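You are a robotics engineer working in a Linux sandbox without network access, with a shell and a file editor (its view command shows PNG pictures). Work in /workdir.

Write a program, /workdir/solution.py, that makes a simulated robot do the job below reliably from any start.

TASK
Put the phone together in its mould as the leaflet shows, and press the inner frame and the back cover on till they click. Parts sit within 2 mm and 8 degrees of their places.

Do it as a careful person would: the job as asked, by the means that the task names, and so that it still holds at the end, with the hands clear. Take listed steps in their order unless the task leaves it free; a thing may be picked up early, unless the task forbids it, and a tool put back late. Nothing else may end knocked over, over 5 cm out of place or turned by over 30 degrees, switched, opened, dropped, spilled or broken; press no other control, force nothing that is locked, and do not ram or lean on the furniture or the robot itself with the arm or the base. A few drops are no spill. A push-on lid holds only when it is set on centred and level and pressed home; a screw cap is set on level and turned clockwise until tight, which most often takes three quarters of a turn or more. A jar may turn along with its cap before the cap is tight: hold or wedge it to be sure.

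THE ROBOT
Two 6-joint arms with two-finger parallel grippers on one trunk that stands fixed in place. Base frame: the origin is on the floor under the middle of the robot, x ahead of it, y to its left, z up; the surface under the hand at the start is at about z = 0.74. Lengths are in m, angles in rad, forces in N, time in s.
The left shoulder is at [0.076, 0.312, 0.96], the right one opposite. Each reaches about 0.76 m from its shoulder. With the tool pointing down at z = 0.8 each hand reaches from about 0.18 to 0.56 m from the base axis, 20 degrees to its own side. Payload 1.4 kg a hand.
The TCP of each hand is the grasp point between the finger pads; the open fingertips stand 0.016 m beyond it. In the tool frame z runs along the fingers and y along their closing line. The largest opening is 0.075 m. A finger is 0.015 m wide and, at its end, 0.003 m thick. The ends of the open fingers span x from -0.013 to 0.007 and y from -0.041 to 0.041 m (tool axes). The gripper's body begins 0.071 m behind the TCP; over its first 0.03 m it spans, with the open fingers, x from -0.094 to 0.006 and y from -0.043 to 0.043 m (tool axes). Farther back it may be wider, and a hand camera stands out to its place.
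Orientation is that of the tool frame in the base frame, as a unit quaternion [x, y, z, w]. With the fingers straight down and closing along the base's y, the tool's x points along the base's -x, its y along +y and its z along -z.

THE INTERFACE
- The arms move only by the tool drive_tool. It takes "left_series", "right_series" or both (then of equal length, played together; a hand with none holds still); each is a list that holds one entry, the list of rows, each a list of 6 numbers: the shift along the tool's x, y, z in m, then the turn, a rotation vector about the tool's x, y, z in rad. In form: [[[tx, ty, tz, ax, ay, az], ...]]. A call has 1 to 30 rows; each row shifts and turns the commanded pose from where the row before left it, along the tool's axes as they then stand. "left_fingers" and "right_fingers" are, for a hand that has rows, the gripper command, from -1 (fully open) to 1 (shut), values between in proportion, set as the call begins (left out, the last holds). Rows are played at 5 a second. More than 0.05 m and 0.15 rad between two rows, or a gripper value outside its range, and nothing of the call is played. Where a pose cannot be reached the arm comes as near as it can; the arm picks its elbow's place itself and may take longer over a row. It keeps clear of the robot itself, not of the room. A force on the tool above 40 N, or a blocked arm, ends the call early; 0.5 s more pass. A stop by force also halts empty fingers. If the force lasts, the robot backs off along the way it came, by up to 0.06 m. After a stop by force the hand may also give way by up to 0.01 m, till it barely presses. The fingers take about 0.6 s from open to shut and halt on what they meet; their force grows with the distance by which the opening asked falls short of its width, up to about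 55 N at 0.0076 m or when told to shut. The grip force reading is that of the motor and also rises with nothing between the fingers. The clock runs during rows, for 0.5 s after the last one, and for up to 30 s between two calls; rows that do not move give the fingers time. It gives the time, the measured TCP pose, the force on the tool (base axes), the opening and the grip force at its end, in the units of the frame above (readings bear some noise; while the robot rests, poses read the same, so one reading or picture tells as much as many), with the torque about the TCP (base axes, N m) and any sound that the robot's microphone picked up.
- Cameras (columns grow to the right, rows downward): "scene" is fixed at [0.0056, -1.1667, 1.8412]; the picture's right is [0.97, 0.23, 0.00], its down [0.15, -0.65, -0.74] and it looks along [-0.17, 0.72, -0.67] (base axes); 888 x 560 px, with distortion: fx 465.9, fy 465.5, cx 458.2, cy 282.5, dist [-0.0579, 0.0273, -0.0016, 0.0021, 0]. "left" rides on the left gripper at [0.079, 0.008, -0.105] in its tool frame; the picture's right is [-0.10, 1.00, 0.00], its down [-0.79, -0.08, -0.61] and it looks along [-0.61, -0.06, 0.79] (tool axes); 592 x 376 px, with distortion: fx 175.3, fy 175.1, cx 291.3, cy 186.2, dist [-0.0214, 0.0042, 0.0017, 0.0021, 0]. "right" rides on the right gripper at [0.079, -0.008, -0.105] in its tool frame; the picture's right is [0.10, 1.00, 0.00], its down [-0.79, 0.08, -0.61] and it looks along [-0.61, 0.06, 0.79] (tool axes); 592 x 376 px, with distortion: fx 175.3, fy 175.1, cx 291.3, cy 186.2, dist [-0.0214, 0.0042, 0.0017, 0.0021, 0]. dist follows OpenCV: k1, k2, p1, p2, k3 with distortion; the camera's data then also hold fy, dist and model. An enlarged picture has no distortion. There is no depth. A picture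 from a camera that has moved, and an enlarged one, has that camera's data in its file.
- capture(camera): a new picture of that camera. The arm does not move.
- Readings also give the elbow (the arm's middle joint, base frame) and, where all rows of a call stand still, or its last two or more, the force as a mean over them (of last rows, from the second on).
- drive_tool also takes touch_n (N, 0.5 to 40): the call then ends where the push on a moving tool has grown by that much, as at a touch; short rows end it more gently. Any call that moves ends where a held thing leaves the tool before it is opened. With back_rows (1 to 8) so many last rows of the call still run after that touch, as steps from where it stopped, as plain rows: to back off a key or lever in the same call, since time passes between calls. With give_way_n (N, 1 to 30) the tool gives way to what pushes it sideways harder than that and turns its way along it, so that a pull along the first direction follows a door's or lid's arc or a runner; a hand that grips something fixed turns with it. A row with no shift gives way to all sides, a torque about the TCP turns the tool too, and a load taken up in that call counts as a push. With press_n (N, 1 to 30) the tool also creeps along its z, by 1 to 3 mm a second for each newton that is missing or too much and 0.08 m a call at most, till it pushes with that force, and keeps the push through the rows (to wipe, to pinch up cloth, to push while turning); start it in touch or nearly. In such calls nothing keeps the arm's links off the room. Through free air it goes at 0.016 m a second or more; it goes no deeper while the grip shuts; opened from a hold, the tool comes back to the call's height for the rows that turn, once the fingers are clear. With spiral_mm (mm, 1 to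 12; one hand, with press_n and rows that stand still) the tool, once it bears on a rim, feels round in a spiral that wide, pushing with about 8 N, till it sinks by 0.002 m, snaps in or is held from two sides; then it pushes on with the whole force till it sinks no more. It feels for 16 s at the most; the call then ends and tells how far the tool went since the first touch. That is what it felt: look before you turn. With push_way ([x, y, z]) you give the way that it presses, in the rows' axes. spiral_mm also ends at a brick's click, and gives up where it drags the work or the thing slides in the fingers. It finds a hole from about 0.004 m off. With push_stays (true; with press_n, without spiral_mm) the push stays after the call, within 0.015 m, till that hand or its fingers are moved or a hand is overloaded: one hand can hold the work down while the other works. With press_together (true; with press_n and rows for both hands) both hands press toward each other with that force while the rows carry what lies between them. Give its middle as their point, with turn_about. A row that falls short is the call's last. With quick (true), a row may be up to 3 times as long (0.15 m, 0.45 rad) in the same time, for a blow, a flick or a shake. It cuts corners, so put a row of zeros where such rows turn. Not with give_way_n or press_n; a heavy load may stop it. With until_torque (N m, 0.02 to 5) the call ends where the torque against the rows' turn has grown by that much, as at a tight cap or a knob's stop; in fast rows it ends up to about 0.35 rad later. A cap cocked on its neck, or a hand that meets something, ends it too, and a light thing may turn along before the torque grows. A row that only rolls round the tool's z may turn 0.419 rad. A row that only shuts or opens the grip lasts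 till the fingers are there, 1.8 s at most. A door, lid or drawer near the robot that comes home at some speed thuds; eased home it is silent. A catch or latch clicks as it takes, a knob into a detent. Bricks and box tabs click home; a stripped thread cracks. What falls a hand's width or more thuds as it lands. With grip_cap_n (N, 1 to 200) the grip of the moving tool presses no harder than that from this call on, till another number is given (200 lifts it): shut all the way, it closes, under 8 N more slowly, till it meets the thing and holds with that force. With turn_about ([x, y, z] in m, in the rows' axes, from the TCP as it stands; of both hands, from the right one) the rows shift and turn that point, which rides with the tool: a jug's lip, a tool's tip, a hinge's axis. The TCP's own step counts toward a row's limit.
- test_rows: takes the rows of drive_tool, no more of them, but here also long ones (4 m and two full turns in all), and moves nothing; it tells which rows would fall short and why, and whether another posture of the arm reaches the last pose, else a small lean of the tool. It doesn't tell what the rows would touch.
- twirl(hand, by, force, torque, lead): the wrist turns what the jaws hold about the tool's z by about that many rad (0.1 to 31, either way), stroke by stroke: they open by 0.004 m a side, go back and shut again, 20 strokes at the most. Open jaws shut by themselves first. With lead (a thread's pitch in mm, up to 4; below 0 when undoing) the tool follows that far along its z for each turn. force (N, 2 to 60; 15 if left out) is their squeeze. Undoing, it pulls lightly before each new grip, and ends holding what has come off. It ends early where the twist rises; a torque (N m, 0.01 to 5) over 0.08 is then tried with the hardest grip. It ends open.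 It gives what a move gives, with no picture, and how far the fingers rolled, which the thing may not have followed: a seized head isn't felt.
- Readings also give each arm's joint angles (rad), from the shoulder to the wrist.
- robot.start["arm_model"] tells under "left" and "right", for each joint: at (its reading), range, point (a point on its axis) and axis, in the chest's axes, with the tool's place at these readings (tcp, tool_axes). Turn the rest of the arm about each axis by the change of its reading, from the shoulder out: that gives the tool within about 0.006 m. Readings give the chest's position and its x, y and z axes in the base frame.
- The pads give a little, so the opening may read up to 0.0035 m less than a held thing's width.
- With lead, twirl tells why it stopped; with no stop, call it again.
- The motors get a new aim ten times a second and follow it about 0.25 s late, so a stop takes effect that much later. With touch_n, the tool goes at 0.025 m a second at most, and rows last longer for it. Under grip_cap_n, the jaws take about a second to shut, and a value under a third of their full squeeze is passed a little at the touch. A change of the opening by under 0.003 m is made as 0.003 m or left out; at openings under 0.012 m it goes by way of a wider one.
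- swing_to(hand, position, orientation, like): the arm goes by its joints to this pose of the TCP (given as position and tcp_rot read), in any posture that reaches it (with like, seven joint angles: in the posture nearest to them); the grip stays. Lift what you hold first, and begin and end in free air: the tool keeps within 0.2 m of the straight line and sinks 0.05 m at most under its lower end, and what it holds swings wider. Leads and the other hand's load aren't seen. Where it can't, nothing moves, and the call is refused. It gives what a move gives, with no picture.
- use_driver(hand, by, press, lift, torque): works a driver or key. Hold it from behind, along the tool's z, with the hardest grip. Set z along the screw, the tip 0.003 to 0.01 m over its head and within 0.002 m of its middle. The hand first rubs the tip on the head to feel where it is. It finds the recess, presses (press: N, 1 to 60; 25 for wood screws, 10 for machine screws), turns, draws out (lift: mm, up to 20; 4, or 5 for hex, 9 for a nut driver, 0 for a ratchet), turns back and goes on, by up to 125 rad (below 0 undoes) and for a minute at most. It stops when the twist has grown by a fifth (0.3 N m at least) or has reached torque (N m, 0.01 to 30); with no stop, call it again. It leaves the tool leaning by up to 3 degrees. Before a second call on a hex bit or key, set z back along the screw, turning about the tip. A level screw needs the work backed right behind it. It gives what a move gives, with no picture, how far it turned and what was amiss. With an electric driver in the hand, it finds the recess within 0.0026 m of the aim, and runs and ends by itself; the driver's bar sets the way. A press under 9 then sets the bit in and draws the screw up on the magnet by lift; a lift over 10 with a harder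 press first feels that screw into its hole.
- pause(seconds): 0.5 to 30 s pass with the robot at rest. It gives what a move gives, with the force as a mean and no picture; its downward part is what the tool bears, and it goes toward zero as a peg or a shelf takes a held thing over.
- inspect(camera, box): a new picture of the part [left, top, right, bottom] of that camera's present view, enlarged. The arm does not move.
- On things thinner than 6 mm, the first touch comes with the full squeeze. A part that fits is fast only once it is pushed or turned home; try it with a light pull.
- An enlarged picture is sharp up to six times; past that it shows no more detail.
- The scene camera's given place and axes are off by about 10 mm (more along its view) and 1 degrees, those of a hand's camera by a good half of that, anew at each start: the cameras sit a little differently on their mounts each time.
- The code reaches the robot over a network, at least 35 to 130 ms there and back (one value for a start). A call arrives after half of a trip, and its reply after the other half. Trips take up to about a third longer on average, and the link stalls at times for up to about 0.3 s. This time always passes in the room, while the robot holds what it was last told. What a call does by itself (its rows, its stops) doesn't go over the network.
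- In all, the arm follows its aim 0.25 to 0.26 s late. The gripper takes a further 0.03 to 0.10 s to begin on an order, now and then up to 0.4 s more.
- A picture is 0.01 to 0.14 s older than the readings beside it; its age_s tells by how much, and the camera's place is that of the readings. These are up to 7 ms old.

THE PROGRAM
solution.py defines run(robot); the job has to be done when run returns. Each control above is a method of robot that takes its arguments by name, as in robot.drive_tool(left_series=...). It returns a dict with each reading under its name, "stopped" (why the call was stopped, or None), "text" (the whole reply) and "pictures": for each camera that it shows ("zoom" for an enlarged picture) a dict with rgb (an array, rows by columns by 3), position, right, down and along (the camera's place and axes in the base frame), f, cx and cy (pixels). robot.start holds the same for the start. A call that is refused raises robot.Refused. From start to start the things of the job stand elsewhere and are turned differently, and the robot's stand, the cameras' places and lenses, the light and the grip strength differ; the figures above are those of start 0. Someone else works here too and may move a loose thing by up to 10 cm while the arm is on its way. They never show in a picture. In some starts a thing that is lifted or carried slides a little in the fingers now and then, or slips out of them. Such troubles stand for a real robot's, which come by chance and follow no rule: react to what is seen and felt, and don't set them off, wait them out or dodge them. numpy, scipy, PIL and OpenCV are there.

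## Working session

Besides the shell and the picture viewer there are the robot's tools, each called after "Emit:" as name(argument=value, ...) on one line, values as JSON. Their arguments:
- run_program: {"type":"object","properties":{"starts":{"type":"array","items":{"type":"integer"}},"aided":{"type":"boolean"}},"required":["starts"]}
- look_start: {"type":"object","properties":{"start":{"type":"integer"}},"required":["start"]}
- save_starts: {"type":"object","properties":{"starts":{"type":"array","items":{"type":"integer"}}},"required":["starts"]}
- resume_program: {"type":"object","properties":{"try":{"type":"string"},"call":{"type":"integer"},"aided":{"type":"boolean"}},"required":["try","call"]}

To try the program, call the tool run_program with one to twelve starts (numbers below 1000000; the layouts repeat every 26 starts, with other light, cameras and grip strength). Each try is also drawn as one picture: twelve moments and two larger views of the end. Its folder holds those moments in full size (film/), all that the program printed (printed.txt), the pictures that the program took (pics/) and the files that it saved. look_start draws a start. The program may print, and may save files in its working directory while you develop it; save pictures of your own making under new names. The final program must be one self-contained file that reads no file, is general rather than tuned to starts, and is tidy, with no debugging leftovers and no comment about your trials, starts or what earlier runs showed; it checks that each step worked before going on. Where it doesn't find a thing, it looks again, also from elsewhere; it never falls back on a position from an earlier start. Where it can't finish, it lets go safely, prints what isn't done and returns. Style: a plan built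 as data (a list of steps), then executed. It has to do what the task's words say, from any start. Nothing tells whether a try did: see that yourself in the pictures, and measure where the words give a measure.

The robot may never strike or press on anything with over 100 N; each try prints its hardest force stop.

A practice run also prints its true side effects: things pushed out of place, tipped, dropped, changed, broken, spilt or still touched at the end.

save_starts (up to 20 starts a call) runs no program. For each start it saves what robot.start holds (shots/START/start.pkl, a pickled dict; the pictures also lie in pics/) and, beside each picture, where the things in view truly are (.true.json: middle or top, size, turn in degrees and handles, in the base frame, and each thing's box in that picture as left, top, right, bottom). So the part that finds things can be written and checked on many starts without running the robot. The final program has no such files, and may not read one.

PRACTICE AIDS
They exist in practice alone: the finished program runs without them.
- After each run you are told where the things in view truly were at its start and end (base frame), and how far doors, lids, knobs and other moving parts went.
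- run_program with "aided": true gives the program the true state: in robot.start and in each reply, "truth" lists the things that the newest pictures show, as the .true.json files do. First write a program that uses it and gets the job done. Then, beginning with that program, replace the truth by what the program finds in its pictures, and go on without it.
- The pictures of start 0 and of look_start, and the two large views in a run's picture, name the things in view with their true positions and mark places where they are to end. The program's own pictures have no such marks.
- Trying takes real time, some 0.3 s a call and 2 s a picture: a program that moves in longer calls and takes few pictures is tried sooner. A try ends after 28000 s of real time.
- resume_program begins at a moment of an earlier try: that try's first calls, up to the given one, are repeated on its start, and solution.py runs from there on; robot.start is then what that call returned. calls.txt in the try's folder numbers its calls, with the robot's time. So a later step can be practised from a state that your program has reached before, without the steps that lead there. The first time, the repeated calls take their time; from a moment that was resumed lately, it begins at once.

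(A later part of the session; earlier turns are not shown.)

```bash
cd /workdir; cat src/60_job.py
```

```text
# ---------------------------------------------------------------- handling the parts

@dataclass
class Grip:
    """In a part's frame: spot, level between the fingertips with y across the jaws, and the tool's pose there."""
    spot: np.ndarray
    tool: np.ndarray
    width: float
    depth: float
    cost: float
    arm: Arm = None


def leaning(pitch, roll=0.0, width=0.0):
    """A tool pose over the origin that leans forward and aside, with the higher fingertip level with it."""
    return (pose((8 * np.sin(pitch), 0, FRONT * np.sin(pitch) - width / 2 * abs(np.sin(roll))), (roll, 0, 0))
            @ pose(turn=(0, -pitch, 0)) @ pose((0, 0, TIP)) @ DOWN)


def lean_cost(degrees):
    return 0.06 * degrees + 0.004 * degrees ** 2


def grips(part):
    """All ways of taking a part, each with how awkward it is."""
    for (rank, (x, y, *size, low, top)), quarter in itertools.product(enumerate(part.holds), range(4)):
        length, width = size[quarter % 2], size[1 - quarter % 2]
        if width > WIDEST - 4.5 or rank and quarter % 2 == 0:
            continue
        for pitch, roll in itertools.product(range(0, 37, 3), (0, -2, 2, -4, 4) if width > 50 else (0,)):
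            lean = leaning(pitch * DEG, roll * DEG, width)
            for share in np.linspace(-0.4, 0.4, 9):
                spot = flat(x, y, low, quarter * np.pi / 2) @ pose((share * length, 0, 0))
                cost = lean_cost(pitch) + 0.5 * abs(roll) + 6 * abs(share) + (width > 69) + 4 * rank
                yield Grip(spot, spot @ lean, width, top - low, cost)


class Hands(Bench):
    """Carries out the steps. Each goes on from wherever an earlier attempt at it has left things."""
    SPARE = 4.0    # the least by which the fingers open wider than a part that they go for

    # -- choosing a grip

    def lying(self, part):
        """The pose of a loose part, without a tilt that is too slight to be sure of."""
        T = self.poses[part]
        return levelled(T, T[2, 3]) if lies_flat(part, T) else T

    def lift_at_part(self, part, grip, spare, solids):
        points = finger_points(grip.width, min(grip.width + spare, WIDEST))
        return lift_over(carry(self.lying(part) @ grip.tool, points), solids, 0.5, 0.35)

    def lift_at(self, T, tool, width, spare, solids):
        """How far above a pose the fingers can open round a part. tool: their pose in the part's frame."""
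        points = finger_points(width, min(width + spare, WIDEST))
        return lift_over(carry(T @ tool, points), solids, 0.6, 0.6)

    def choose_grip(self, part):
        options, solids = [], self.obstacles(part)
        for grip in grips(part):
            lift = self.lift_at_part(part, grip, self.SPARE, solids)
            if grip.depth - lift > 0.7:
                grip.spot, grip.tool = raised(grip.spot, lift), raised(grip.tool, lift)
                grip.cost += 4 * lift + max(self.lift_at(self.seat(part), grip.tool, grip.width, 2.5, solids), part.hover)
                options.append(grip)
        best = Grip(None, None, 0, 0, np.inf)
        for grip, arm in itertools.product(sorted(options, key=lambda grip: grip.cost), self.arms):
            cost = grip.cost + 0.3 * (arm is not self.active)
            for T, weight in ((self.lying(part), 0.6), (self.seat(part), 1)):
                if cost + 2 < best.cost:
                    cost += weight * arm.strain(raised(T @ grip.tool, 12))
                else:
                    cost = np.inf
            if cost < best.cost:
                best = replace(grip, cost=cost, arm=arm)
        if not best.arm:
            self.loose.remove(part)
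            raise Trouble(f"there is no way to take the {part.name}")
        return best

    # -- taking and putting

    def home_in(self, aim, points, tolerance, look):
        """Hops till a look bears out that points lie within tolerance of where they belong. aim() gives
        the pose that is wanted for their frame, and how that frame rides with the tool."""
        arm = self.active

        def miss():
            goal, riding = aim()
            return (np.abs(carry(inv(goal) @ arm.tool @ riding, points) - points) / tolerance).max()

        def wanted(height):
            goal, riding = aim()
            return raised(goal, height) @ inv(riding)
        arm.go(wanted(8), step=7)
        arm.take_aim()
        arm.hop(wanted(4))
        look()
        for count in range(48):
            arm.hop(wanted(0))
            limit = 1 + count / 70
            if miss() < limit or count % 10 == 9:
                look()
                if miss() < 1.25 * limit:
                    return
        raise Trouble("the hand did not come to rest where it should")

    def pick(self, part):
        grip, solids = self.choose_grip(part), self.obstacles(part)
        arm, tips = self.use(grip.arm), inv(grip.tool) @ grip.spot
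        self.travel(at_transit(self.lying(part) @ grip.tool))
        spare = next((s for s in (20, 14, 10, 7) if self.lift_at_part(part, grip, s + 3, solids) < 0.1), self.SPARE)
        arm.fingers(min(grip.width + spare, WIDEST))
        self.look(target=part, reach=5)
        self.home_in(lambda: (self.lying(part) @ grip.spot, tips), area(-3, 3, -grip.width / 2, grip.width / 2, 0, 2),
                     (1.1 + grip.width / 50, 0.8 + grip.width / 100, 0.5), lambda: self.look(target=part))
        T, before = self.lying(part), arm.tip
        self.loose.remove(part)
        arm.grip((6,) if part.small else (6, 25))
        if abs(arm.opening + 1 - grip.width) > 1.5:
            raise Trouble(f"the fingers did not shut on the {part.name}")
        self.suppose_gripped(part, T, grip, arm.tip - before)
        sight = self.look(target=part)
        too_high = (inv(self.poses[part] @ grip.spot) @ arm.tool @ tips)[2, 3]
        if not part.small and not -2 < too_high < grip.depth - 0.45:
            raise Trouble(f"the fingers have a poor hold on the {part.name}")
        self.held, self.grip, self.in_hand = part, grip, inv(arm.tool) @ self.poses[part]
        self.held_view = self.view_of_held(sight).T

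    def suppose_gripped(self, part, T, grip, move):
        """Where a part is once the jaws have shut. They centre it and may flick it up and tilt it, but they hardly
        shift it along their pads. It may or may not have gone along with a move that the hand made meanwhile."""
        span = min(part.size[:2])
        rise, tilt = min(8 / span, 0.7), min(1 / span, 0.08) if lies_flat(part, T) else 0.08
        axes = np.kron(np.eye(2), grip.spot[:3, :3])
        doubt = axes @ covariance([0.25, 1, 1.7 * rise, tilt, tilt, 0.03 if part.symmetry else 0]) @ axes.T
        along, middle = np.r_[move @ T[:3, :3] / 2, 0, 0, 0], np.eye(6)
        middle[0, 4], middle[1, 3] = -part.size[2] / 2, part.size[2] / 2
        self.belief.put(part, pose(move / 2 + (0, 0, rise)) @ T, middle @ doubt @ middle.T + np.outer(along, along))

    def view_of_held(self, sight):
        """How the held part seems to have slid and turned about the fingertips."""
        tips = pose((0, 0, TIP))
        model, T = self.held.marks.moved(inv(tips) @ self.in_hand), self.active.tool @ tips
        found = sight.seek(model, T, [1.2, 0.05, 1.2, 0.002, 0.03, 0.002], 0.8)
        return replace(found, T=inv(T) @ found.T)

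    def see_held(self):
        """Takes bearings, and keeps track of the part in the fingers."""
        tips = pose((0, 0, TIP))
        sight = self.look(carry(self.active.tool @ self.in_hand, self.held.box(4)))
        found = self.view_of_held(sight)
        if found.share < 0.45 or not self.holding():
            raise Trouble(f"the {self.held.name} has slipped")
        change = found.T @ inv(self.held_view)
        doubt = 2 * found.doubt + covariance([0.1, 0.1, 0.1, 0.005, 0.005, 0.005])
        if twist(change) @ np.linalg.solve(doubt, twist(change)) > 16:
            self.in_hand = tips @ change @ inv(tips) @ self.in_hand
            self.held_view = self.view_of_held(sight).T

    def holding(self):
        return abs(self.active.opening + 1 - self.grip.width) < 2

    def righted(self):
        """The held part's pose in the tool's frame. A small one counts as untilted, as it rights itself when let go."""
        tilt = twist(self.grip.tool @ self.in_hand)[3:] * (1, 1, 0)
        return self.in_hand @ about(np.eye(4), (0, 0, self.held.size[2] / 2), -tilt.clip(-0.15, 0.15) * self.held.small)

    def set_down(self, target, hover, tolerance):
        """Lets the held part go as low over the pose target() as the fingers allow, but no lower than hover."""
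        part, width = self.held, self.grip.width
        self.travel(at_transit(target() @ inv(self.righted())))
        self.see_held()

        def lift(spare=2.5):
            return max(self.lift_at(target(), inv(self.righted()), width, spare, self.obstacles(part)), hover)
        self.home_in(lambda: (raised(target(), lift() + 0.3), self.righted()), part.box()[:4], tolerance, self.see_held)
        self.let_go(next((spare for spare in (8, 5) if lift(spare + 2) <= lift()), 2))

    def place(self, part):
        self.set_down(lambda: self.seat(part), part.hover, (0.8, 0.8, 1.3) if part.proud else (0.45, 0.45, 1.0))
        self.fitted.add(part)

    def let_go(self, spare):
        self.poses[self.held], self.held = self.active.tool @ self.in_hand, None
        self.active.fingers(min(np.ceil(self.grip.width + spare), WIDEST))

    def put_back(self):
        """Sets the held part down on its stand or, if that is not known, where it was taken."""
        T = self.stands.get(self.held, self.poses[self.held])
        self.set_down(lambda: T, 0.7, (1, 1, 1.2))
        self.rise(self.active, TRANSIT)

    # -- seeing parts home

    def offset(self, part):
        """Measures a part in the mould: its pose relative to its seat."""
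        self.suppose(part, raised(self.seat(part), part.proud), 1, 1,
                     min(2 / min(part.size[:2]), 0.15), min(1 / max(part.size), 0.06))
        T = self.examine(part, 3)
        return inv(self.seat(part)) @ T

    def bear_on(self, part, point, opening, forces, least_pitch):
        """Sets the fingertips on a point in the frame of a part's seat, and pushes with forces given in that frame."""
        options, guides = [], placed(GUIDES, self.mould)
        for arm, quarter, pitch in itertools.product(self.arms, range(0, 4, 2 if opening else 1), range(least_pitch, 34, 3)):
            tool = flat(*point, quarter * np.pi / 2) @ pose((FRONT - 8 * np.sin(pitch * DEG), 0, 0)) @ leaning(pitch * DEG)
            T = self.seat(part) @ tool
            cost = lean_cost(pitch) + arm.strain(raised(T, 12)) + 0.3 * (arm is not self.active)
            options.append((cost + 5 * lift_over(carry(T, finger_points(opening, opening)), guides, 0.8, 0.5), arm, tool))
        _, arm, tool = min(options, key=lambda option: option[0])
        self.use(arm)
        self.travel(at_transit(self.seat(part) @ tool))
        arm.fingers(opening)
        self.look()
        touch = inv(tool) @ pose(point)
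        self.home_in(lambda: (self.seat(part) @ pose(np.add(point, (0, 0, 1.5))), touch),
                     area(0, 0, -opening / 2, opening / 2, 0, 2), (1, 0.8, 1.5), self.look)
        arm.go(raised(self.seat(part) @ tool, -1), step=1.5, free=False)
        arm.push(carry(self.seat(part), point), np.array(forces) @ self.mould[:3, :3].T)
        self.rise(arm, TRANSIT)

    def coax(self, part, offset):
        """With the shut fingers on its top, slides a part that rests on something toward its seat."""
        way = unit(part.shy - offset[:2, 3])
        self.bear_on(part, carry(offset, part.top), 0, [(0, 0, -5), (*(4.5 * way), -6), (0, 0, -7), (0, 0, 1)], 9)

    def secure(self, part):
        """Makes sure that a part that was let go over its place lies in it."""
        for attempt in range(3):
            offset, corners = self.offset(part), part.box()[:4]
            moved = carry(offset, corners) - corners - (0, 0, part.proud)
            aside, above = np.abs(moved[:, :2]).max(), moved[:, 2].max()
            limits = np.array((1.5, 0.7 + 0.25 * self.setbacks) if part.proud else (1.1, 1.1)) * (1 + 0.12 * attempt)
            if ((aside, above) < limits).all():
                return
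            if aside > 5 or attempt == 2:
                break
            self.coax(part, offset)
        self.fitted.remove(part)
        self.loose.add(part)
        raise (Setback if part is FRAME else Trouble)(f"the {part.name} does not lie in its place")

    def latched(self, lid):
        return sum(arm.clicks for arm in self.arms) > LIDS.index(lid)

    # -- the steps

    def lay(self, part):
        self.find_mould()
        if part not in self.known_parts() and part is not self.held:
            self.find(part)
            if np.abs(carry(inv(self.seat(part)) @ self.poses[part], part.box()) - part.box()).max() < 4:
                self.loose.remove(part)
                self.fitted.add(part)
        if part in self.loose:
            self.pick(part)
        if part is self.held:
            self.place(part)
        self.secure(part)

    def check(self, *parts):
        """Looks once more at parts that lie in the mould, and sees to those that no longer seem to be in place."""
        self.find_mould()
        middle = self.mould[:3, 3]
        self.travel(self.viewpoint(self.use(self.nearest_arm(middle)), middle, 60))
        self.active.fingers(WIDEST)
        sight = self.look(*[carry(self.mould, area(x - 27, x + 27, -32, 32, RIB_TOP, 2)) for x in (-48, 0, 50)])
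        for part in parts:
            found = sight.seek(part.marks, self.seat(part), [0.8, 0.8, 0.05, 0.005, 0.005, 0.02 if part.symmetry else 1e-4], 0.8)
            if part not in self.fitted or found.share < 0.55 or np.abs((found.T - self.seat(part))[:2, 3]).max() > 1.2:
                self.lay(part)

    def nudge(self, part, way):
        """Slides a part within the play of its pocket."""
        self.find_mould()
        way = unit(np.array(way))
        for attempt in range(3):
            offset = self.offset(part)
            if offset[:2, 3] @ way > 0.4 - 0.15 * attempt:
                return
            self.bear_on(part, carry(offset, part.top), 0, [(0, 0, -4), (*(4.5 * way), -5), (*(2 * way), 5)], 9)
        self.secure(part)

    def press(self, lid, opening):
        """Presses the frame or the cover on in its middle, with the fingers so far apart."""
        self.find_mould()
        for attempt in range(3):
            if attempt or lid not in self.fitted:
                self.lay(lid)
            self.bear_on(lid, (0, 0, lid.size[2] + lid.proud), opening, [(0, 0, -force) for force in (16, 24, 30, 34, 0)], 0)
            if self.latched(lid):
                return
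            if lid is COVER and not self.latched(FRAME):
                break
        raise Setback(f"the {lid.name} does not hold")

    def take_off(self, lid):
        """Takes the frame or the cover out of the mould, if it lies there."""
        self.find_mould()
        for part in self.fitted.intersection(LIDS):
            if not self.latched(part):
                self.suppose(part, raised(self.seat(part), part.proud), 1, 0.5, 0.01, 0.01)
                self.fitted.remove(part)
                self.loose.add(part)
        if lid not in self.loose and lid is not self.held:
            self.find(lid)
        if lid in self.loose and self.over_mould(self.poses[lid][:3, 3]):
            self.pick(lid)
        if lid is self.held:
            self.put_back()
            self.find(lid)

    def finish(self):
        self.park()
        if not self.latched(COVER):
            raise Setback("the phone has come open again")

    def recover(self, attempt):
        """Gets the active hand clear after trouble. It keeps a part that is still in its grip, but not for long."""
        arm = self.active
        if not arm or not arm.sighted:
            return
        if self.held and not self.holding():
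            self.let_go(self.SPARE)
        if not self.held and arm.tip[2] < TRANSIT - 3 and arm.opening > 3:
            arm.fingers(min(arm.opening + 4, WIDEST))
        self.rise(arm, TRANSIT)
        if self.held and attempt % 3 == 2:
            self.put_back()


# ---------------------------------------------------------------- the job

@dataclass
class Step:
    text: str
    action: object
    arguments: tuple = ()
    unless: Part = FRAME    # the step is left out once this has latched


FILLING = [
    Step("find the mould and the parts", Hands.take_stock),
    *[Step(f"lay the {part.name} in", Hands.lay, (part,)) for part in INNER_PARTS],
]
CLOSING = [
    Step("check the inner parts", Hands.check, tuple(INNER_PARTS)),
    Step("nudge the loudspeaker clear of the frame's corner", Hands.nudge, (LOUDSPEAKER, (1, 1))),
    Step("lay the inner frame on", Hands.lay, (FRAME,)),
    Step("press the inner frame on", Hands.press, (FRAME, 63.5)),
    Step("lay the back cover on", Hands.lay, (COVER,), COVER),
    Step("press the back cover on", Hands.press, (COVER, 0), COVER),
    Step("take the hands away", Hands.finish, (), None),
]
REOPENING = [Step(f"take the {lid.name} off again", Hands.take_off, (lid,), lid) for lid in (COVER, FRAME)]
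ATTEMPTS, SETBACKS = 9, 4


def trouble_with(robot, action, *arguments):
    """Does something, and returns what went wrong with it, if anything."""
    try:
        action(*arguments)
    except (Trouble, robot.Refused, np.linalg.LinAlgError) as trouble:
        print("Trouble:", trouble)
        return trouble
    return None


def execute(robot, hands, plan):
    """Works through a plan, and returns the steps that could not be done."""
    attempt = 0
    while plan and attempt < ATTEMPTS:
        step = plan[0]
        needed = not (step.unless and hands.latched(step.unless))
        trouble = trouble_with(robot, step.action, hands, *step.arguments) if needed else None
        if trouble is None:
            plan, attempt = plan[1:], 0
        elif isinstance(trouble, Setback) and hands.setbacks < SETBACKS:
            plan, attempt = REOPENING + CLOSING, 0
            hands.setbacks += 1
        else:
            trouble_with(robot, hands.recover, attempt)
            attempt += 1
    return plan


def run(robot):
    hands = Hands(robot)
    for arm in hands.arms:
        hands.active = arm
        trouble_with(robot, hands.park)
    left = execute(robot, hands, FILLING + CLOSING)
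    if hands.held and trouble_with(robot, hands.put_back) and hands.held:
        trouble_with(robot, hands.let_go, 8)
    trouble_with(robot, hands.park)
    print("Not done: " + "; ".join(step.text for step in left) if left else "The phone is put together.")
```

```bash
cd /workdir; cat src/00_head.py src/20_models.py src/40_arm.py
```

```text
"""Puts the phone together in its mould, in the order of the leaflet.

The arms' readings are too coarse for pockets with 0.3 mm of play, so every pose that matters is
measured by fitting edge models of the mould, the parts and the fingers to hand camera pictures.
Lengths are in mm and angles in rad. The work frame has x along the mat and z up; its origin is
over the mat's middle, level with the top of the mould's plate.
"""
import functools
import itertools
from dataclasses import dataclass, replace

import cv2
import numpy as np
from scipy.ndimage import gaussian_filter1d
from scipy.spatial import ConvexHull
from scipy.spatial.transform import Rotation

DEG = np.pi / 180
DICE = np.random.default_rng(0)


# ---------------------------------------------------------------- poses as 4 x 4 matrices

def pose(shift=(0, 0, 0), turn=(0, 0, 0)):
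    T = np.eye(4)
    T[:3, :3] = cv2.Rodrigues(np.array(turn, float))[0]
    T[:3, 3] = shift
    return T


def flat(x, y, z, yaw=0.0):
    return pose((x, y, z), (0, 0, yaw))


def from_axes(axes, origin):
    u, _, vt = np.linalg.svd(np.array(axes, float).T)
    T = np.eye(4)
    T[:3, :3], T[:3, 3] = u @ vt, origin
    return T


def inv(T):
    S = np.eye(4)
    S[:3, :3] = T[:3, :3].T
    S[:3, 3] = -T[:3, :3].T @ T[:3, 3]
    return S


def carry(T, points):
    return np.asarray(points, float) @ T[:3, :3].T + T[:3, 3]


def twist(T):
    """The shift and the rotation vector of a pose."""
    return np.r_[T[:3, 3], Rotation.from_matrix(T[:3, :3]).as_rotvec()]


def yaw_of(T):
    return np.arctan2(T[1, 0], T[0, 0])


def wrap(angle, period=2 * np.pi):
    return (angle + period / 2) % period - period / 2


def unit(v):
    return v / np.maximum(np.linalg.norm(v, axis=-1, keepdims=True), 1e-9)


def about(T, point, turn):
    """The pose T, turned by a rotation vector about a point."""
    return pose(point) @ pose(turn=turn) @ pose(-np.asarray(point, float)) @ T


# ---------------------------------------------------------------- the phone

TABLE, MAT, PEDESTAL, FLOOR, RIB_TOP, RIM_TOP, GUIDE_TOP = -13.0, -10.0, -3.2, 2.0, 3.8, 4.5, 10.0
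PLAY = 0.3
BLUE, METAL, BLACK = (15, 75, 170), (150, 158, 172), (36, 38, 44)
CORNERS = list(itertools.product((-1, 1), repeat=2))


@dataclass(eq=False)
class Part:
    """A part's frame has its origin in the middle of its underside."""
    name: str
    size: tuple
    place: tuple
    paint: list
    marks: Edges           # the edges that show against any ground
    outline: Edges = None  # those that its pocket hides
    symmetry: int = 1      # how many of its turns look alike; 0 for all
    ribs: str = ""         # the sides on which its pocket's rib stands free
    holds: list = None     # what it can be taken by, the best first: x, y, length, width, the fingertips' height, top
    bulk: tuple = None     # where it has its full height: x, y, length, width
    top: tuple = None      # a point on which it can be pushed
    proud: float = 0.0     # how far it stands above its place till it is pressed on
    hover: float = 2.2     # how far above its place it is let go, if the fingers have room
    shy: tuple = (0, 0)    # the side of its place on which it is least likely to catch on something

    def __post_init__(self):
        self.holds = self.holds or [(0, 0, *self.size[:2], 0.7, self.size[2])]
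        self.top = self.top or (0, 0, self.size[2])
        self.edges, self.small = self.marks + self.outline if self.outline else self.marks, max(self.size) < 20
        self.seat, self.solid = flat(*self.place), block(*(self.bulk or (0, 0, *self.size[:2])), 0, self.size[2])

    def box(self, margin=0.0):
        w, h = np.array(self.size[:2]) / 2 + margin
        return np.r_[area(-w, w, -h, h, 0, 2), area(-w, w, -h, h, self.size[2], 2)]


def logic_board():
    shields = [patch(-2.9, 13, *span, [(0, 3.5)], ANY) for span in ((4.6, 16.4), (-17.4, 1.4))]
    plugs = [patch(-13.5, -11.75, *span, [(0, 2.55)], WARM, 0.5, sides="NSE") for span in ((7.5, 14.65), (-4.55, 2.65))]
    return Part("logic board", (30, 39, 3.5), (45, -11, FLOOR),
                [((45, 95, 65), area(-13, -5, -18, 18, 1)), (METAL, area(-1, 11, -15, 14, 3))],
                join(shields + plugs), rect(0, 0, 30, 39, [(0, 0.5), (0, 1.3)], GREEN, 2),
                ribs="NE", holds=[(0, 0, 30, 39, 0.2, 1.3)], bulk=(5, -0.5, 16, 34), top=(3, -4, 3.5))


def charging_board():
    marks = (patch(-11.9, -0.75, 5.05, 10.95, [(0, 1.4), (0, 3.9)], DARK, step=0.7, sides="NSE")
             + patch(-12, -5.2, -11.9, -4.35, [(0, 1.4), (0, 3.9)], ANY, 1.5, 0.7, "NSE"))
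    return Part("charging board", (24, 28, 4), (-59, 16.5, FLOOR),
                [((190, 140, 50), area(1, 10, -12, 12, 1)), (BLACK, area(-10, -2, 6.5, 9.5, 4, 2))],
                marks, rect(0, 0, 24, 28, [(0, 0.5), (0, 1.2)], WARM, 2, 1),
                ribs="S", holds=[(0, 0, 24, 28, 0.2, 1.3)], bulk=(-6.5, -0.6, 11, 23), top=(3, 0, 1.3))


def camera(name, width, height, can, lens, x, y, ribs):
    marks = (disc(0, 0, lens, [(0, can + 0.2), (0, height)], DARK, 32)
             + rect(0, 0, width - 0.2, width - 0.2, [(0, can)], ANY, step=width / 14))
    return Part(name, (width, width, height), (x, y, FLOOR),
                [(BLACK, ring(0.58 * lens, 0.58 * lens, height, 3)), (METAL, ring(0.78 * width, 0.78 * width, can, 2))],
                marks, symmetry=4, ribs=ribs, holds=[(0, 0, width, width, can / 5 - 0.1, can)])


def sounder(name, size, height, plate, x, y):
    return Part(name, (*size, height), (x, y, FLOOR),
                [(BLACK, ring(*np.add(size, plate) / 2, height)), (METAL, ring(*np.multiply(plate, 0.6), height, 3))],
                rect(0, 0, *plate, [(0, height)], BRIGHT, 1.3, sum(plate) / 35),
                rect(0, 0, *size, [(0, 0.4), (0, height - 0.4)], DARK, 1.2, sum(size) / 30), symmetry=2, ribs="N")


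def motor():
    return Part("motor", (10, 10, 4), (-59, -4.7, FLOOR), [((145, 35, 35), area(-2, 2, -2, 2, 4))],
                disc(0, 0, 7.6, [(0, 4)], RED, 32) + disc(0, 0, 10.05, [(0, 3.55)], ANY, 32), symmetry=0, ribs="EW")


def battery():
    marks = patch(-5.37, 25, -22.5, -13.44, [(0, 3.95)], BRIGHT) + rect(33, 9, 4, 36, [(0, 4)], WARM, 0, 1, "W")
    outline = (rect(-2, 0, 66, 55.6, [(0, 0.3), (0, 3.7)], DARK, 2, 2, "NSW")
               + rect(33, 0, 4, 56, [(0, 0), (0, 4)], WARM, 2, 2, "E"))
    return Part("battery", (70, 56, 4), (-8, 0, FLOOR),
                [(BLACK, area(-31, 27, -9, 24, 4)), ((190, 165, 50), area(33, 33, 0, 25, 4))], marks, outline)


def inner_frame():
    contacts = [rect(x, y, 3.25, 2.3, [(0, 4)], WARM, 0.5, 1) for x in (-68, -50, 67.5) for y in (-5.8, -25.8)]
    outline = (rect(0, 0, 150, 68, [(0, 0.5), (0, 3.3)], DARK, 9, 3)
               + rect(-8.27, 0, 71.8, 64.9, [(0, 3), (0, 3.8)], DARK, 7, 3, "EW", True))
    return Part("inner frame", (150, 68, 4), (0, 0, 4.0),
                [((42, 48, 90), np.r_[area(-71, -48, 0, 28, 4), area(31, 70, 5, 9, 4)]),
                 ((105, 112, 150), area(38, 55, -21, -2, 4))],
                join(contacts) + patch(34.6, 58.7, -24.8, 1.2, [(0, 4)], BRIGHT), outline,
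                holds=[(0, 0, 150, 68, 0.5, 4), (51.3, 0, 47.4, 20, 0.5, 4)], top=(35, 5, 4), proud=1.3, hover=4.2,
                shy=(-0.7, -0.7))


def back_cover():
    marks = (patch(34.67, 72.4, 9.68, 30.4, [(0, 1.5), (0, 3.4)], ANY, 4.5)
             + disc(45, 21, 9, [(0, 3.6)], BRIGHT) + disc(63.5, 21, 12.15, [(0, 3.6)], BRIGHT)
             + rect(0, 0, 150, 68, [(0, 0), (0, 1.5)], WARM, 9, 2.5))
    return Part("back cover", (150, 68, 1.5), (0, 0, 7.5),
                [((200, 105, 60), area(-68, 68, -28, 4, 1.5, 5)), (BLACK, area(53, 55, 12, 29, 3.4, 3))], marks,
                holds=[(0, 0, 150, 68, -1.2, 1.5), (53.5, 20, 36, 20.7, 1.8, 3.5)], proud=1.3)


LOUDSPEAKER = sounder("loudspeaker", (24, 19), 4.4, (15.05, 13.5), -59, -21.5)
INNER_PARTS = [
    logic_board(), charging_board(),
    camera("large camera", 15, 5.4, 3.85, 11.95, 63.5, 21, "SW"),
    camera("small camera", 11, 5.05, 3.6, 8.3, 45, 21, "NSEW"),
    sounder("earpiece", (8.5, 15), 4, (5.35, 10.55), 67.5, -21),
    camera("selfie camera", 8, 4.1, 2.9, 5.45, 67.5, -3.5, "NS"),
    motor(), LOUDSPEAKER, battery(),
]
FRAME, COVER = LIDS = [inner_frame(), back_cover()]
PARTS = INNER_PARTS + LIDS
GUIDES = [solid for a, b in CORNERS for solid in (block(69 * a, 37.3 * b, 24.6, 6, 0, GUIDE_TOP),
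                                                  block(78.3 * a, 28.8 * b, 6, 23, 0, GUIDE_TOP))]
WALLS = ([block(0, 0, 184, 102, MAT, 0), block(0, 0, 150, 68, 0, RIB_TOP)]
         + [block(0, 33 * side, 150, 2, 0, RIM_TOP) for side in (-1, 1)]
         + [block(74 * side, 0, 2, 68, 0, RIM_TOP) for side in (-1, 1)])
GROUND = [block(0, 0, 480, 270, TABLE, MAT), block(0, 0, 4000, 4000, TABLE - 20, TABLE)]


def guide_edges():
    wall, found = [(0, 0), (0, GUIDE_TOP)], []
    for a, b in CORNERS:
        found += [line((58 * a, 40.3 * b), (79 * a, 40.3 * b), (0, b), wall, DARK, 2),
                  line((81.3 * a, 18.5 * b), (81.3 * a, 38 * b), (a, 0), wall, DARK, 2),
                  line((56.7 * a, 37.3 * b), (56.7 * a, 39.5 * b), (-a, 0), wall, DARK, 1),
                  line((78.3 * a, 17.4 * b), (80.5 * a, 17.4 * b), (0, -b), wall, DARK, 1)]
    return join(found)


def chassis_edges():
    found = [rect(-8, 16 * side, 60, 9, [(0, FLOOR + 0.05)], BRIGHT, step=2) for side in (-1, 1)]
    found.append(rect(0, 0, 150, 68, [(0, 0), (0, RIM_TOP - 0.8), (-0.7, RIM_TOP - 0.1)], DARK, trim=20, step=2.5))
    for part in INNER_PARTS:
        box = (*part.place[:2], part.size[0] + 2 * PLAY, part.size[1] + 2 * PLAY)
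        step = 1.2 + part.size[0] / 40
        found.append(rect(*box, [(0, FLOOR), (0, FLOOR + 1.3), (-0.6, RIB_TOP)], DARK, 1.2, step, hole=True))
        if part.ribs:
            found.append(rect(*box, [(1, FLOOR), (1, RIB_TOP)], DARK, 0.5, step, part.ribs))
    return join(found)


PLATE = rect(0, 0, 184, 102, [(-0.87, -0.2), (-0.1, -0.97)], WARM, trim=8, step=2.5)
MOULD, CHASSIS = PLATE + guide_edges(), chassis_edges()
PLATE_PAINT = [(METAL, ring(172, 92, 0)), (BLUE, ring(205, 122, MAT))]
MAT_EDGE = rect(0, 0, 479.8, 269.7, [(0, -11.9), (0, -10.7)], COOL, trim=10, step=3)
RULER = edges(np.c_[np.linspace(-220, 220, 89), np.full(89, -126)], np.tile((1, 0), (89, 1)), [(0, MAT - 0.1)], STROKE)
MAT_PAINT = [(BLUE, ring(440, 230, MAT, 7)), (BLUE, ring(360, 160, MAT))]


# ---------------------------------------------------------------- the hand, in the tool's frame

TIP, FRONT, WIDEST = 16.0, 5.05, 75.0
DOWN = pose(turn=(0, np.pi, 0))
# Cross-sections of a finger: z, the x of its back, its thickness.
FINGER = np.array([(TIP, -6.52, 2.69), (-11.7, -29.7, 7.53), (-30, -45, 14.95), (-71, -80, 32)])


def finger_corners(opening, side, section):
    z, back, thickness = FINGER[section]
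    pad = opening / 2 + 0.13
    return np.array([(x, side * y, z) for x in (FRONT, back) for y in (pad, pad + thickness)])


def finger_edges(opening):
    found = []
    for side in (-1, 1):
        tip, knee, root = (finger_corners(opening, side, k) for k in range(3))
        outward = np.array([0.0, side, 0])
        found += [ridge(tip[1], knee[1], outward, 20), ridge(knee[1], root[1], outward, 20),
                  ridge(tip[0], tip[1], np.array([0.5, 0, 1]), 6),
                  ridge(tip[0], tip[2], -outward, 10), ridge(tip[2], knee[2], -outward, 20)]
    return join(found)


def finger_points(closed, opened):
    """Points of the space that the fingers' ends sweep between two openings."""
    points = []
    for z in TIP - np.array([0, 1.5, 3, 5, 8, 12, 20]):
        back, thickness = (np.interp(-z, -FINGER[:, 0], FINGER[:, k]) for k in (1, 2))
        points.append(area(back, FRONT, closed / 2, opened / 2 + thickness, z, 5))
    return np.concatenate(points + [p * (1, -1, 1) for p in points])


def hand_solids(opening):
    fingers = [hull(np.r_[finger_corners(opening, side, k), finger_corners(opening, side, k + 1)])
               for side in (-1, 1) for k in range(3)]
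    return fingers + [block(-44, 0, 100, 90, -200, -71)]


def camera_mount(side):
    s = 1 if side == "right" else -1
    return from_axes([[0.0967 * s, 0.9953, 0], [-0.7871, 0.0768 * s, -0.6121], [-0.6092, 0.0588 * s, 0.7908]],
                     (79, -7.4 * s, -104.75))


# ---------------------------------------------------------------- one arm with its camera

class Trouble(Exception):
    """A step has not gone as it should; the text tells how."""


class Setback(Trouble):
    """The inner frame or the back cover has to come off again."""


class Arm:
    """Moves by joint angles. A joint sticks till its aim leads it by its slack, and comes to rest a little by chance."""
    STIFFNESS = np.array([80, 80, 80, 10, 10, 10]) * 1000.0    # N mm / rad
    SLACK = np.array([0.33, 1.0, 0.44, 0.56, 0.56, 0.38]) * DEG
    ROW = np.array([1000, 1000, 1000, 1, 1, 1])

    def __init__(self, robot, side, work):
        self.robot, self.side = robot, side
        self.chain = Chain(robot.start, side)
        self.errors = Errors(self.chain, work)
        self.mount, self.lens = camera_mount(side), robot.start["pictures"][side]
        self.clicks, self.sighted = 0, False
        self.read(robot.start)
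        self.take_aim()

    # -- readings

    def read(self, reply):
        """Takes the joint angles that agree best with the rounded readings of the angles and the pose."""
        angles = np.array(reply[self.side + "_joint angles"])[Chain.JOINTS]
        T, slopes = self.chain.with_slopes(angles)
        turn = Rotation.from_quat(reply[self.side + "_tcp_rot"]) * Rotation.from_matrix(T[:3, :3].T)
        miss = np.r_[1000 * np.array(reply[self.side + "_position"]) - T[:3, 3], turn.as_rotvec(), np.zeros(6)]
        noise = np.repeat([0.1, 0.0007, 0.0006], [3, 3, 6])
        self.q = angles + np.linalg.lstsq(np.r_[slopes, np.eye(6)] / noise[:, None], miss / noise, rcond=None)[0]
        self.opening = 1000 * reply[self.side + "_grip_width"]
        self.listen(reply)

    def listen(self, reply):
        """Counts the catches that have snapped in, less those that have popped out."""
        heard = str(reply.get("heard"))
        self.clicks += heard.count("snap") - heard.count("pop")

    @property
    def tool(self):
        return self.errors.tool(self.q)

    @property
    def tip(self):
        return carry(self.tool, (0, 0, TIP))

    def room(self, T):
        return self.chain.room(self.errors.posture(T))

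    def strain(self, T):
        """How awkward a pose is: the straighter the elbow, the less sure is the hand."""
        q = self.errors.posture(T)
        room = self.chain.room(q)
        return np.inf if room < 0.03 else 3 / (q[2] - 0.2) + 50 * max(0.85 - q[2], 0) + 10 * max(0.15 - room, 0)

    def within_reach(self, T):
        """The pose T, leaning outward about the fingertips as far as it takes to be in reach."""
        tip = carry(T, (0, 0, TIP))
        out = tip - carry(inv(self.errors.frame()), self.chain.points[0])
        axis = unit(np.cross(out, (0, 0, 1)))
        leaning = (about(T, tip, axis * tilt) for tilt in np.arange(0, 40, 1.5) * DEG)
        return next((S for S in leaning if self.room(S) > 0), T)

    # -- moving

    def take_aim(self):
        """Sets the commanded pose afresh, to where the arm is; rows only add to it."""
        self.command = T = self.chain.forward(self.q)
        self.bias, self.bias_doubt = np.zeros(6), 2.0
        self.read(self.robot.swing_to(hand=self.side, position=(T[:3, 3] / 1000).tolist(),
                                      orientation=Rotation.from_matrix(T[:3, :3]).as_quat().tolist(),
                                      like=np.insert(self.q, 2, 0).tolist()))

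    def play(self, rows, **options):
        for first in range(0, len(rows), 30):
            reply = self.robot.drive_tool(**{self.side + "_series": [rows[first:first + 30]]}, **options)
            self.read(reply)
            if reply["stopped"]:
                self.take_aim()
                raise Trouble(f"the {self.side} arm was stopped: {reply['stopped']}")

    def drive(self, aims):
        """Plays aims for the joints. The rows are rounded as the robot rounds them, so that they add up exactly."""
        rows = []
        for aim in aims:
            target = self.chain.forward(aim)
            whole = twist(inv(self.command) @ target)
            for left in range(int(max(np.linalg.norm(whole[:3]) / 45, np.linalg.norm(whole[3:]) / 0.14)) + 1, 0, -1):
                row = (twist(inv(self.command) @ target) / left / self.ROW).round(4)
                self.command = self.command @ pose(*(row * self.ROW).reshape(2, 3))
                rows.append(row.tolist())
        self.play(rows)

    def follow(self, postures, free=True):
        """Leads the joints through postures and leaves their aims in the middle of their slack.
        A move that ends in free air also tells what bias the aims need."""
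        here, lead, aims = self.q, np.zeros(6), []
        for q in postures:
            last, lead = lead, np.where(np.abs(q - here) > 1e-5, np.sign(q - here) * self.SLACK, lead)
            aims += [here + lead] * bool((last != lead).any() and np.abs(q - here).max() < 2 * DEG) + [q + lead]
            here = q
        self.bias_doubt += 0.02 + 2 * np.abs(here - self.q).max()
        self.drive(np.array(aims + [here + lead, here]) + self.bias)
        if free and np.abs(here - self.q).max() > 3 * DEG:
            self.take_aim()
        elif free:
            self.bias_doubt /= 1 + self.bias_doubt
            self.bias = np.clip(self.bias + self.bias_doubt * (here - self.q), -1.5 * DEG, 1.5 * DEG)

    def posture(self, T):
        q = self.errors.posture(T)
        if self.chain.room(q) < -0.1:
            raise Trouble(f"the {self.side} arm cannot reach {T[:3, 3].round()}")
        return q

    def path(self, start, goal, step, arch=0.0):
        """Postures from one to another, with the tool's height changing evenly, but for an arch over the way."""
        ends = [self.chain.forward(q) for q in (start, goal)]
        change = twist(inv(ends[0]) @ ends[1])
        count = int(max(np.linalg.norm(change[:3]) / step, np.abs(goal - start).max() / 0.11)) + 1
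        postures, arch = [], min(arch * np.linalg.norm(change[:3]), 20)
        for share in np.arange(1, count) / count:
            q = start + share * (goal - start)
            T = self.chain.forward(q)
            T[2, 3] = ends[0][2, 3] + share * (ends[1][2, 3] - ends[0][2, 3]) + arch * np.sqrt(np.sin(np.pi * share))
            level = self.chain.solve(T, q)
            postures.append(q if level is None else level)
        return postures + [goal]

    def go(self, *poses, step=25.0, arch=0.0, free=True):
        """Moves the tool through poses in the work frame."""
        postures = [self.q]
        for T in poses:
            postures += self.path(postures[-1], self.posture(T), step, arch)
        last = postures[-1] - postures[-2]
        ease = [postures[-1] - share * last for share in (0.4, 0.12)] if step > 8 else []
        self.follow(postures[1:-1] + ease + postures[-1:], free)

    def hop(self, T):
        """Comes down on a pose from 8 mm above it, with every joint sliding, always the same way."""
        goal, way = self.posture(T), np.array([0, 0, -0.7, 0, 0.6, 0.5]) * DEG
        slopes = self.chain.with_slopes(goal)[1][:3]
        way[[0, 1, 3]] = np.linalg.solve(slopes[:, [0, 1, 3]], (0, 0, 8) - slopes @ way)
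        self.follow([(self.q + goal + way) / 2] + [goal + share * way for share in (1, 1, 0.75, 0.5, 0.25, 0)])

    def push(self, point, forces):
        """From a touch, bears on a point with one force (work frame) after the other. A click skips to the last force."""
        start, clicks, frame = self.q, self.clicks, self.errors.frame()
        T, slopes = self.chain.with_slopes(start + self.errors.offsets(start, self.errors.x))
        lever, last = carry(frame, point) - T[:3, 3], start
        for index, force in enumerate(np.array(forces) @ frame[:3, :3].T, 1):
            if self.clicks == clicks or index == len(forces):
                aim = start + slopes.T @ np.r_[force, np.cross(lever, force)] / self.STIFFNESS
                self.drive(np.r_[np.linspace(last, aim, 5)[1:], [aim, aim]] + self.bias)
                last = aim

    def fingers(self, opening):
        """Sets the opening. The cap on the grip stays while they open, so that a part gets no last hard squeeze."""
        if abs(opening - self.opening) > 0.5:
            cap = {"grip_cap_n": 200} if opening < self.opening else {}
            self.play([[0] * 6], **{self.side + "_fingers": 1 - 2 * opening / WIDEST}, **cap)

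    def grip(self, forces):
        """Shuts the fingers with one force after the other."""
        for force in forces:
            self.play([[0] * 6], **{self.side + "_fingers": 1}, grip_cap_n=force)

    # -- looking

    def picture(self, points, margin=4):
        """An enlarged picture of points in the camera's frame, as far as they are in view."""
        height, width = self.lens["rgb"].shape[:2]
        size = np.array([width, height])
        uv = (self.lens["cx"], self.lens["cy"]) + self.lens["f"] * points[:, :2] / points[:, 2:].clip(1)
        low, high = (uv.min(0) - margin).clip(0, size), (uv.max(0) + margin).clip(0, size)
        half = size / 2 * np.clip(((high - low) / size).max(), 1 / 6, 1)
        middle = ((low + high) / 2).clip(half, size - half)
        box = np.rint(np.r_[middle - half, middle + half]).astype(int).tolist()
        reply = self.robot.inspect(camera=self.side, box=box)
        self.listen(reply)
        return Picture(reply["pictures"]["zoom"])

    def in_view(self, points):
        """Which points in the camera's frame the picture shows."""
        height, width = self.lens["rgb"].shape[:2]
        return (np.abs(points[:, :2]) * self.lens["f"] < points[:, 2:] * (width / 2, height / 2)).all(1)

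    @property
    def solids(self):
        return placed(hand_solids(self.opening), inv(self.mount))

    def calibrate(self):
        """Finds how the camera sits from where it sees the fingers."""
        found = Fit(inv(camera_mount(self.side)), doubt=covariance([5, 5, 5, 0.008, 0.008, 0.008]))
        for opening in (WIDEST, 36):
            self.fingers(opening)
            model, prior = finger_edges(self.opening), found
            sight = Sight([self.picture(carry(prior.T, model.corners[:, 0]), 20 if opening > 50 else 4)], np.eye(4), [])
            found = sight.seek(model, prior.T, prior.doubt, 1.5)
            if found.share < 0.6:
                return False
        self.mount = inv(found.T)
        return True
```

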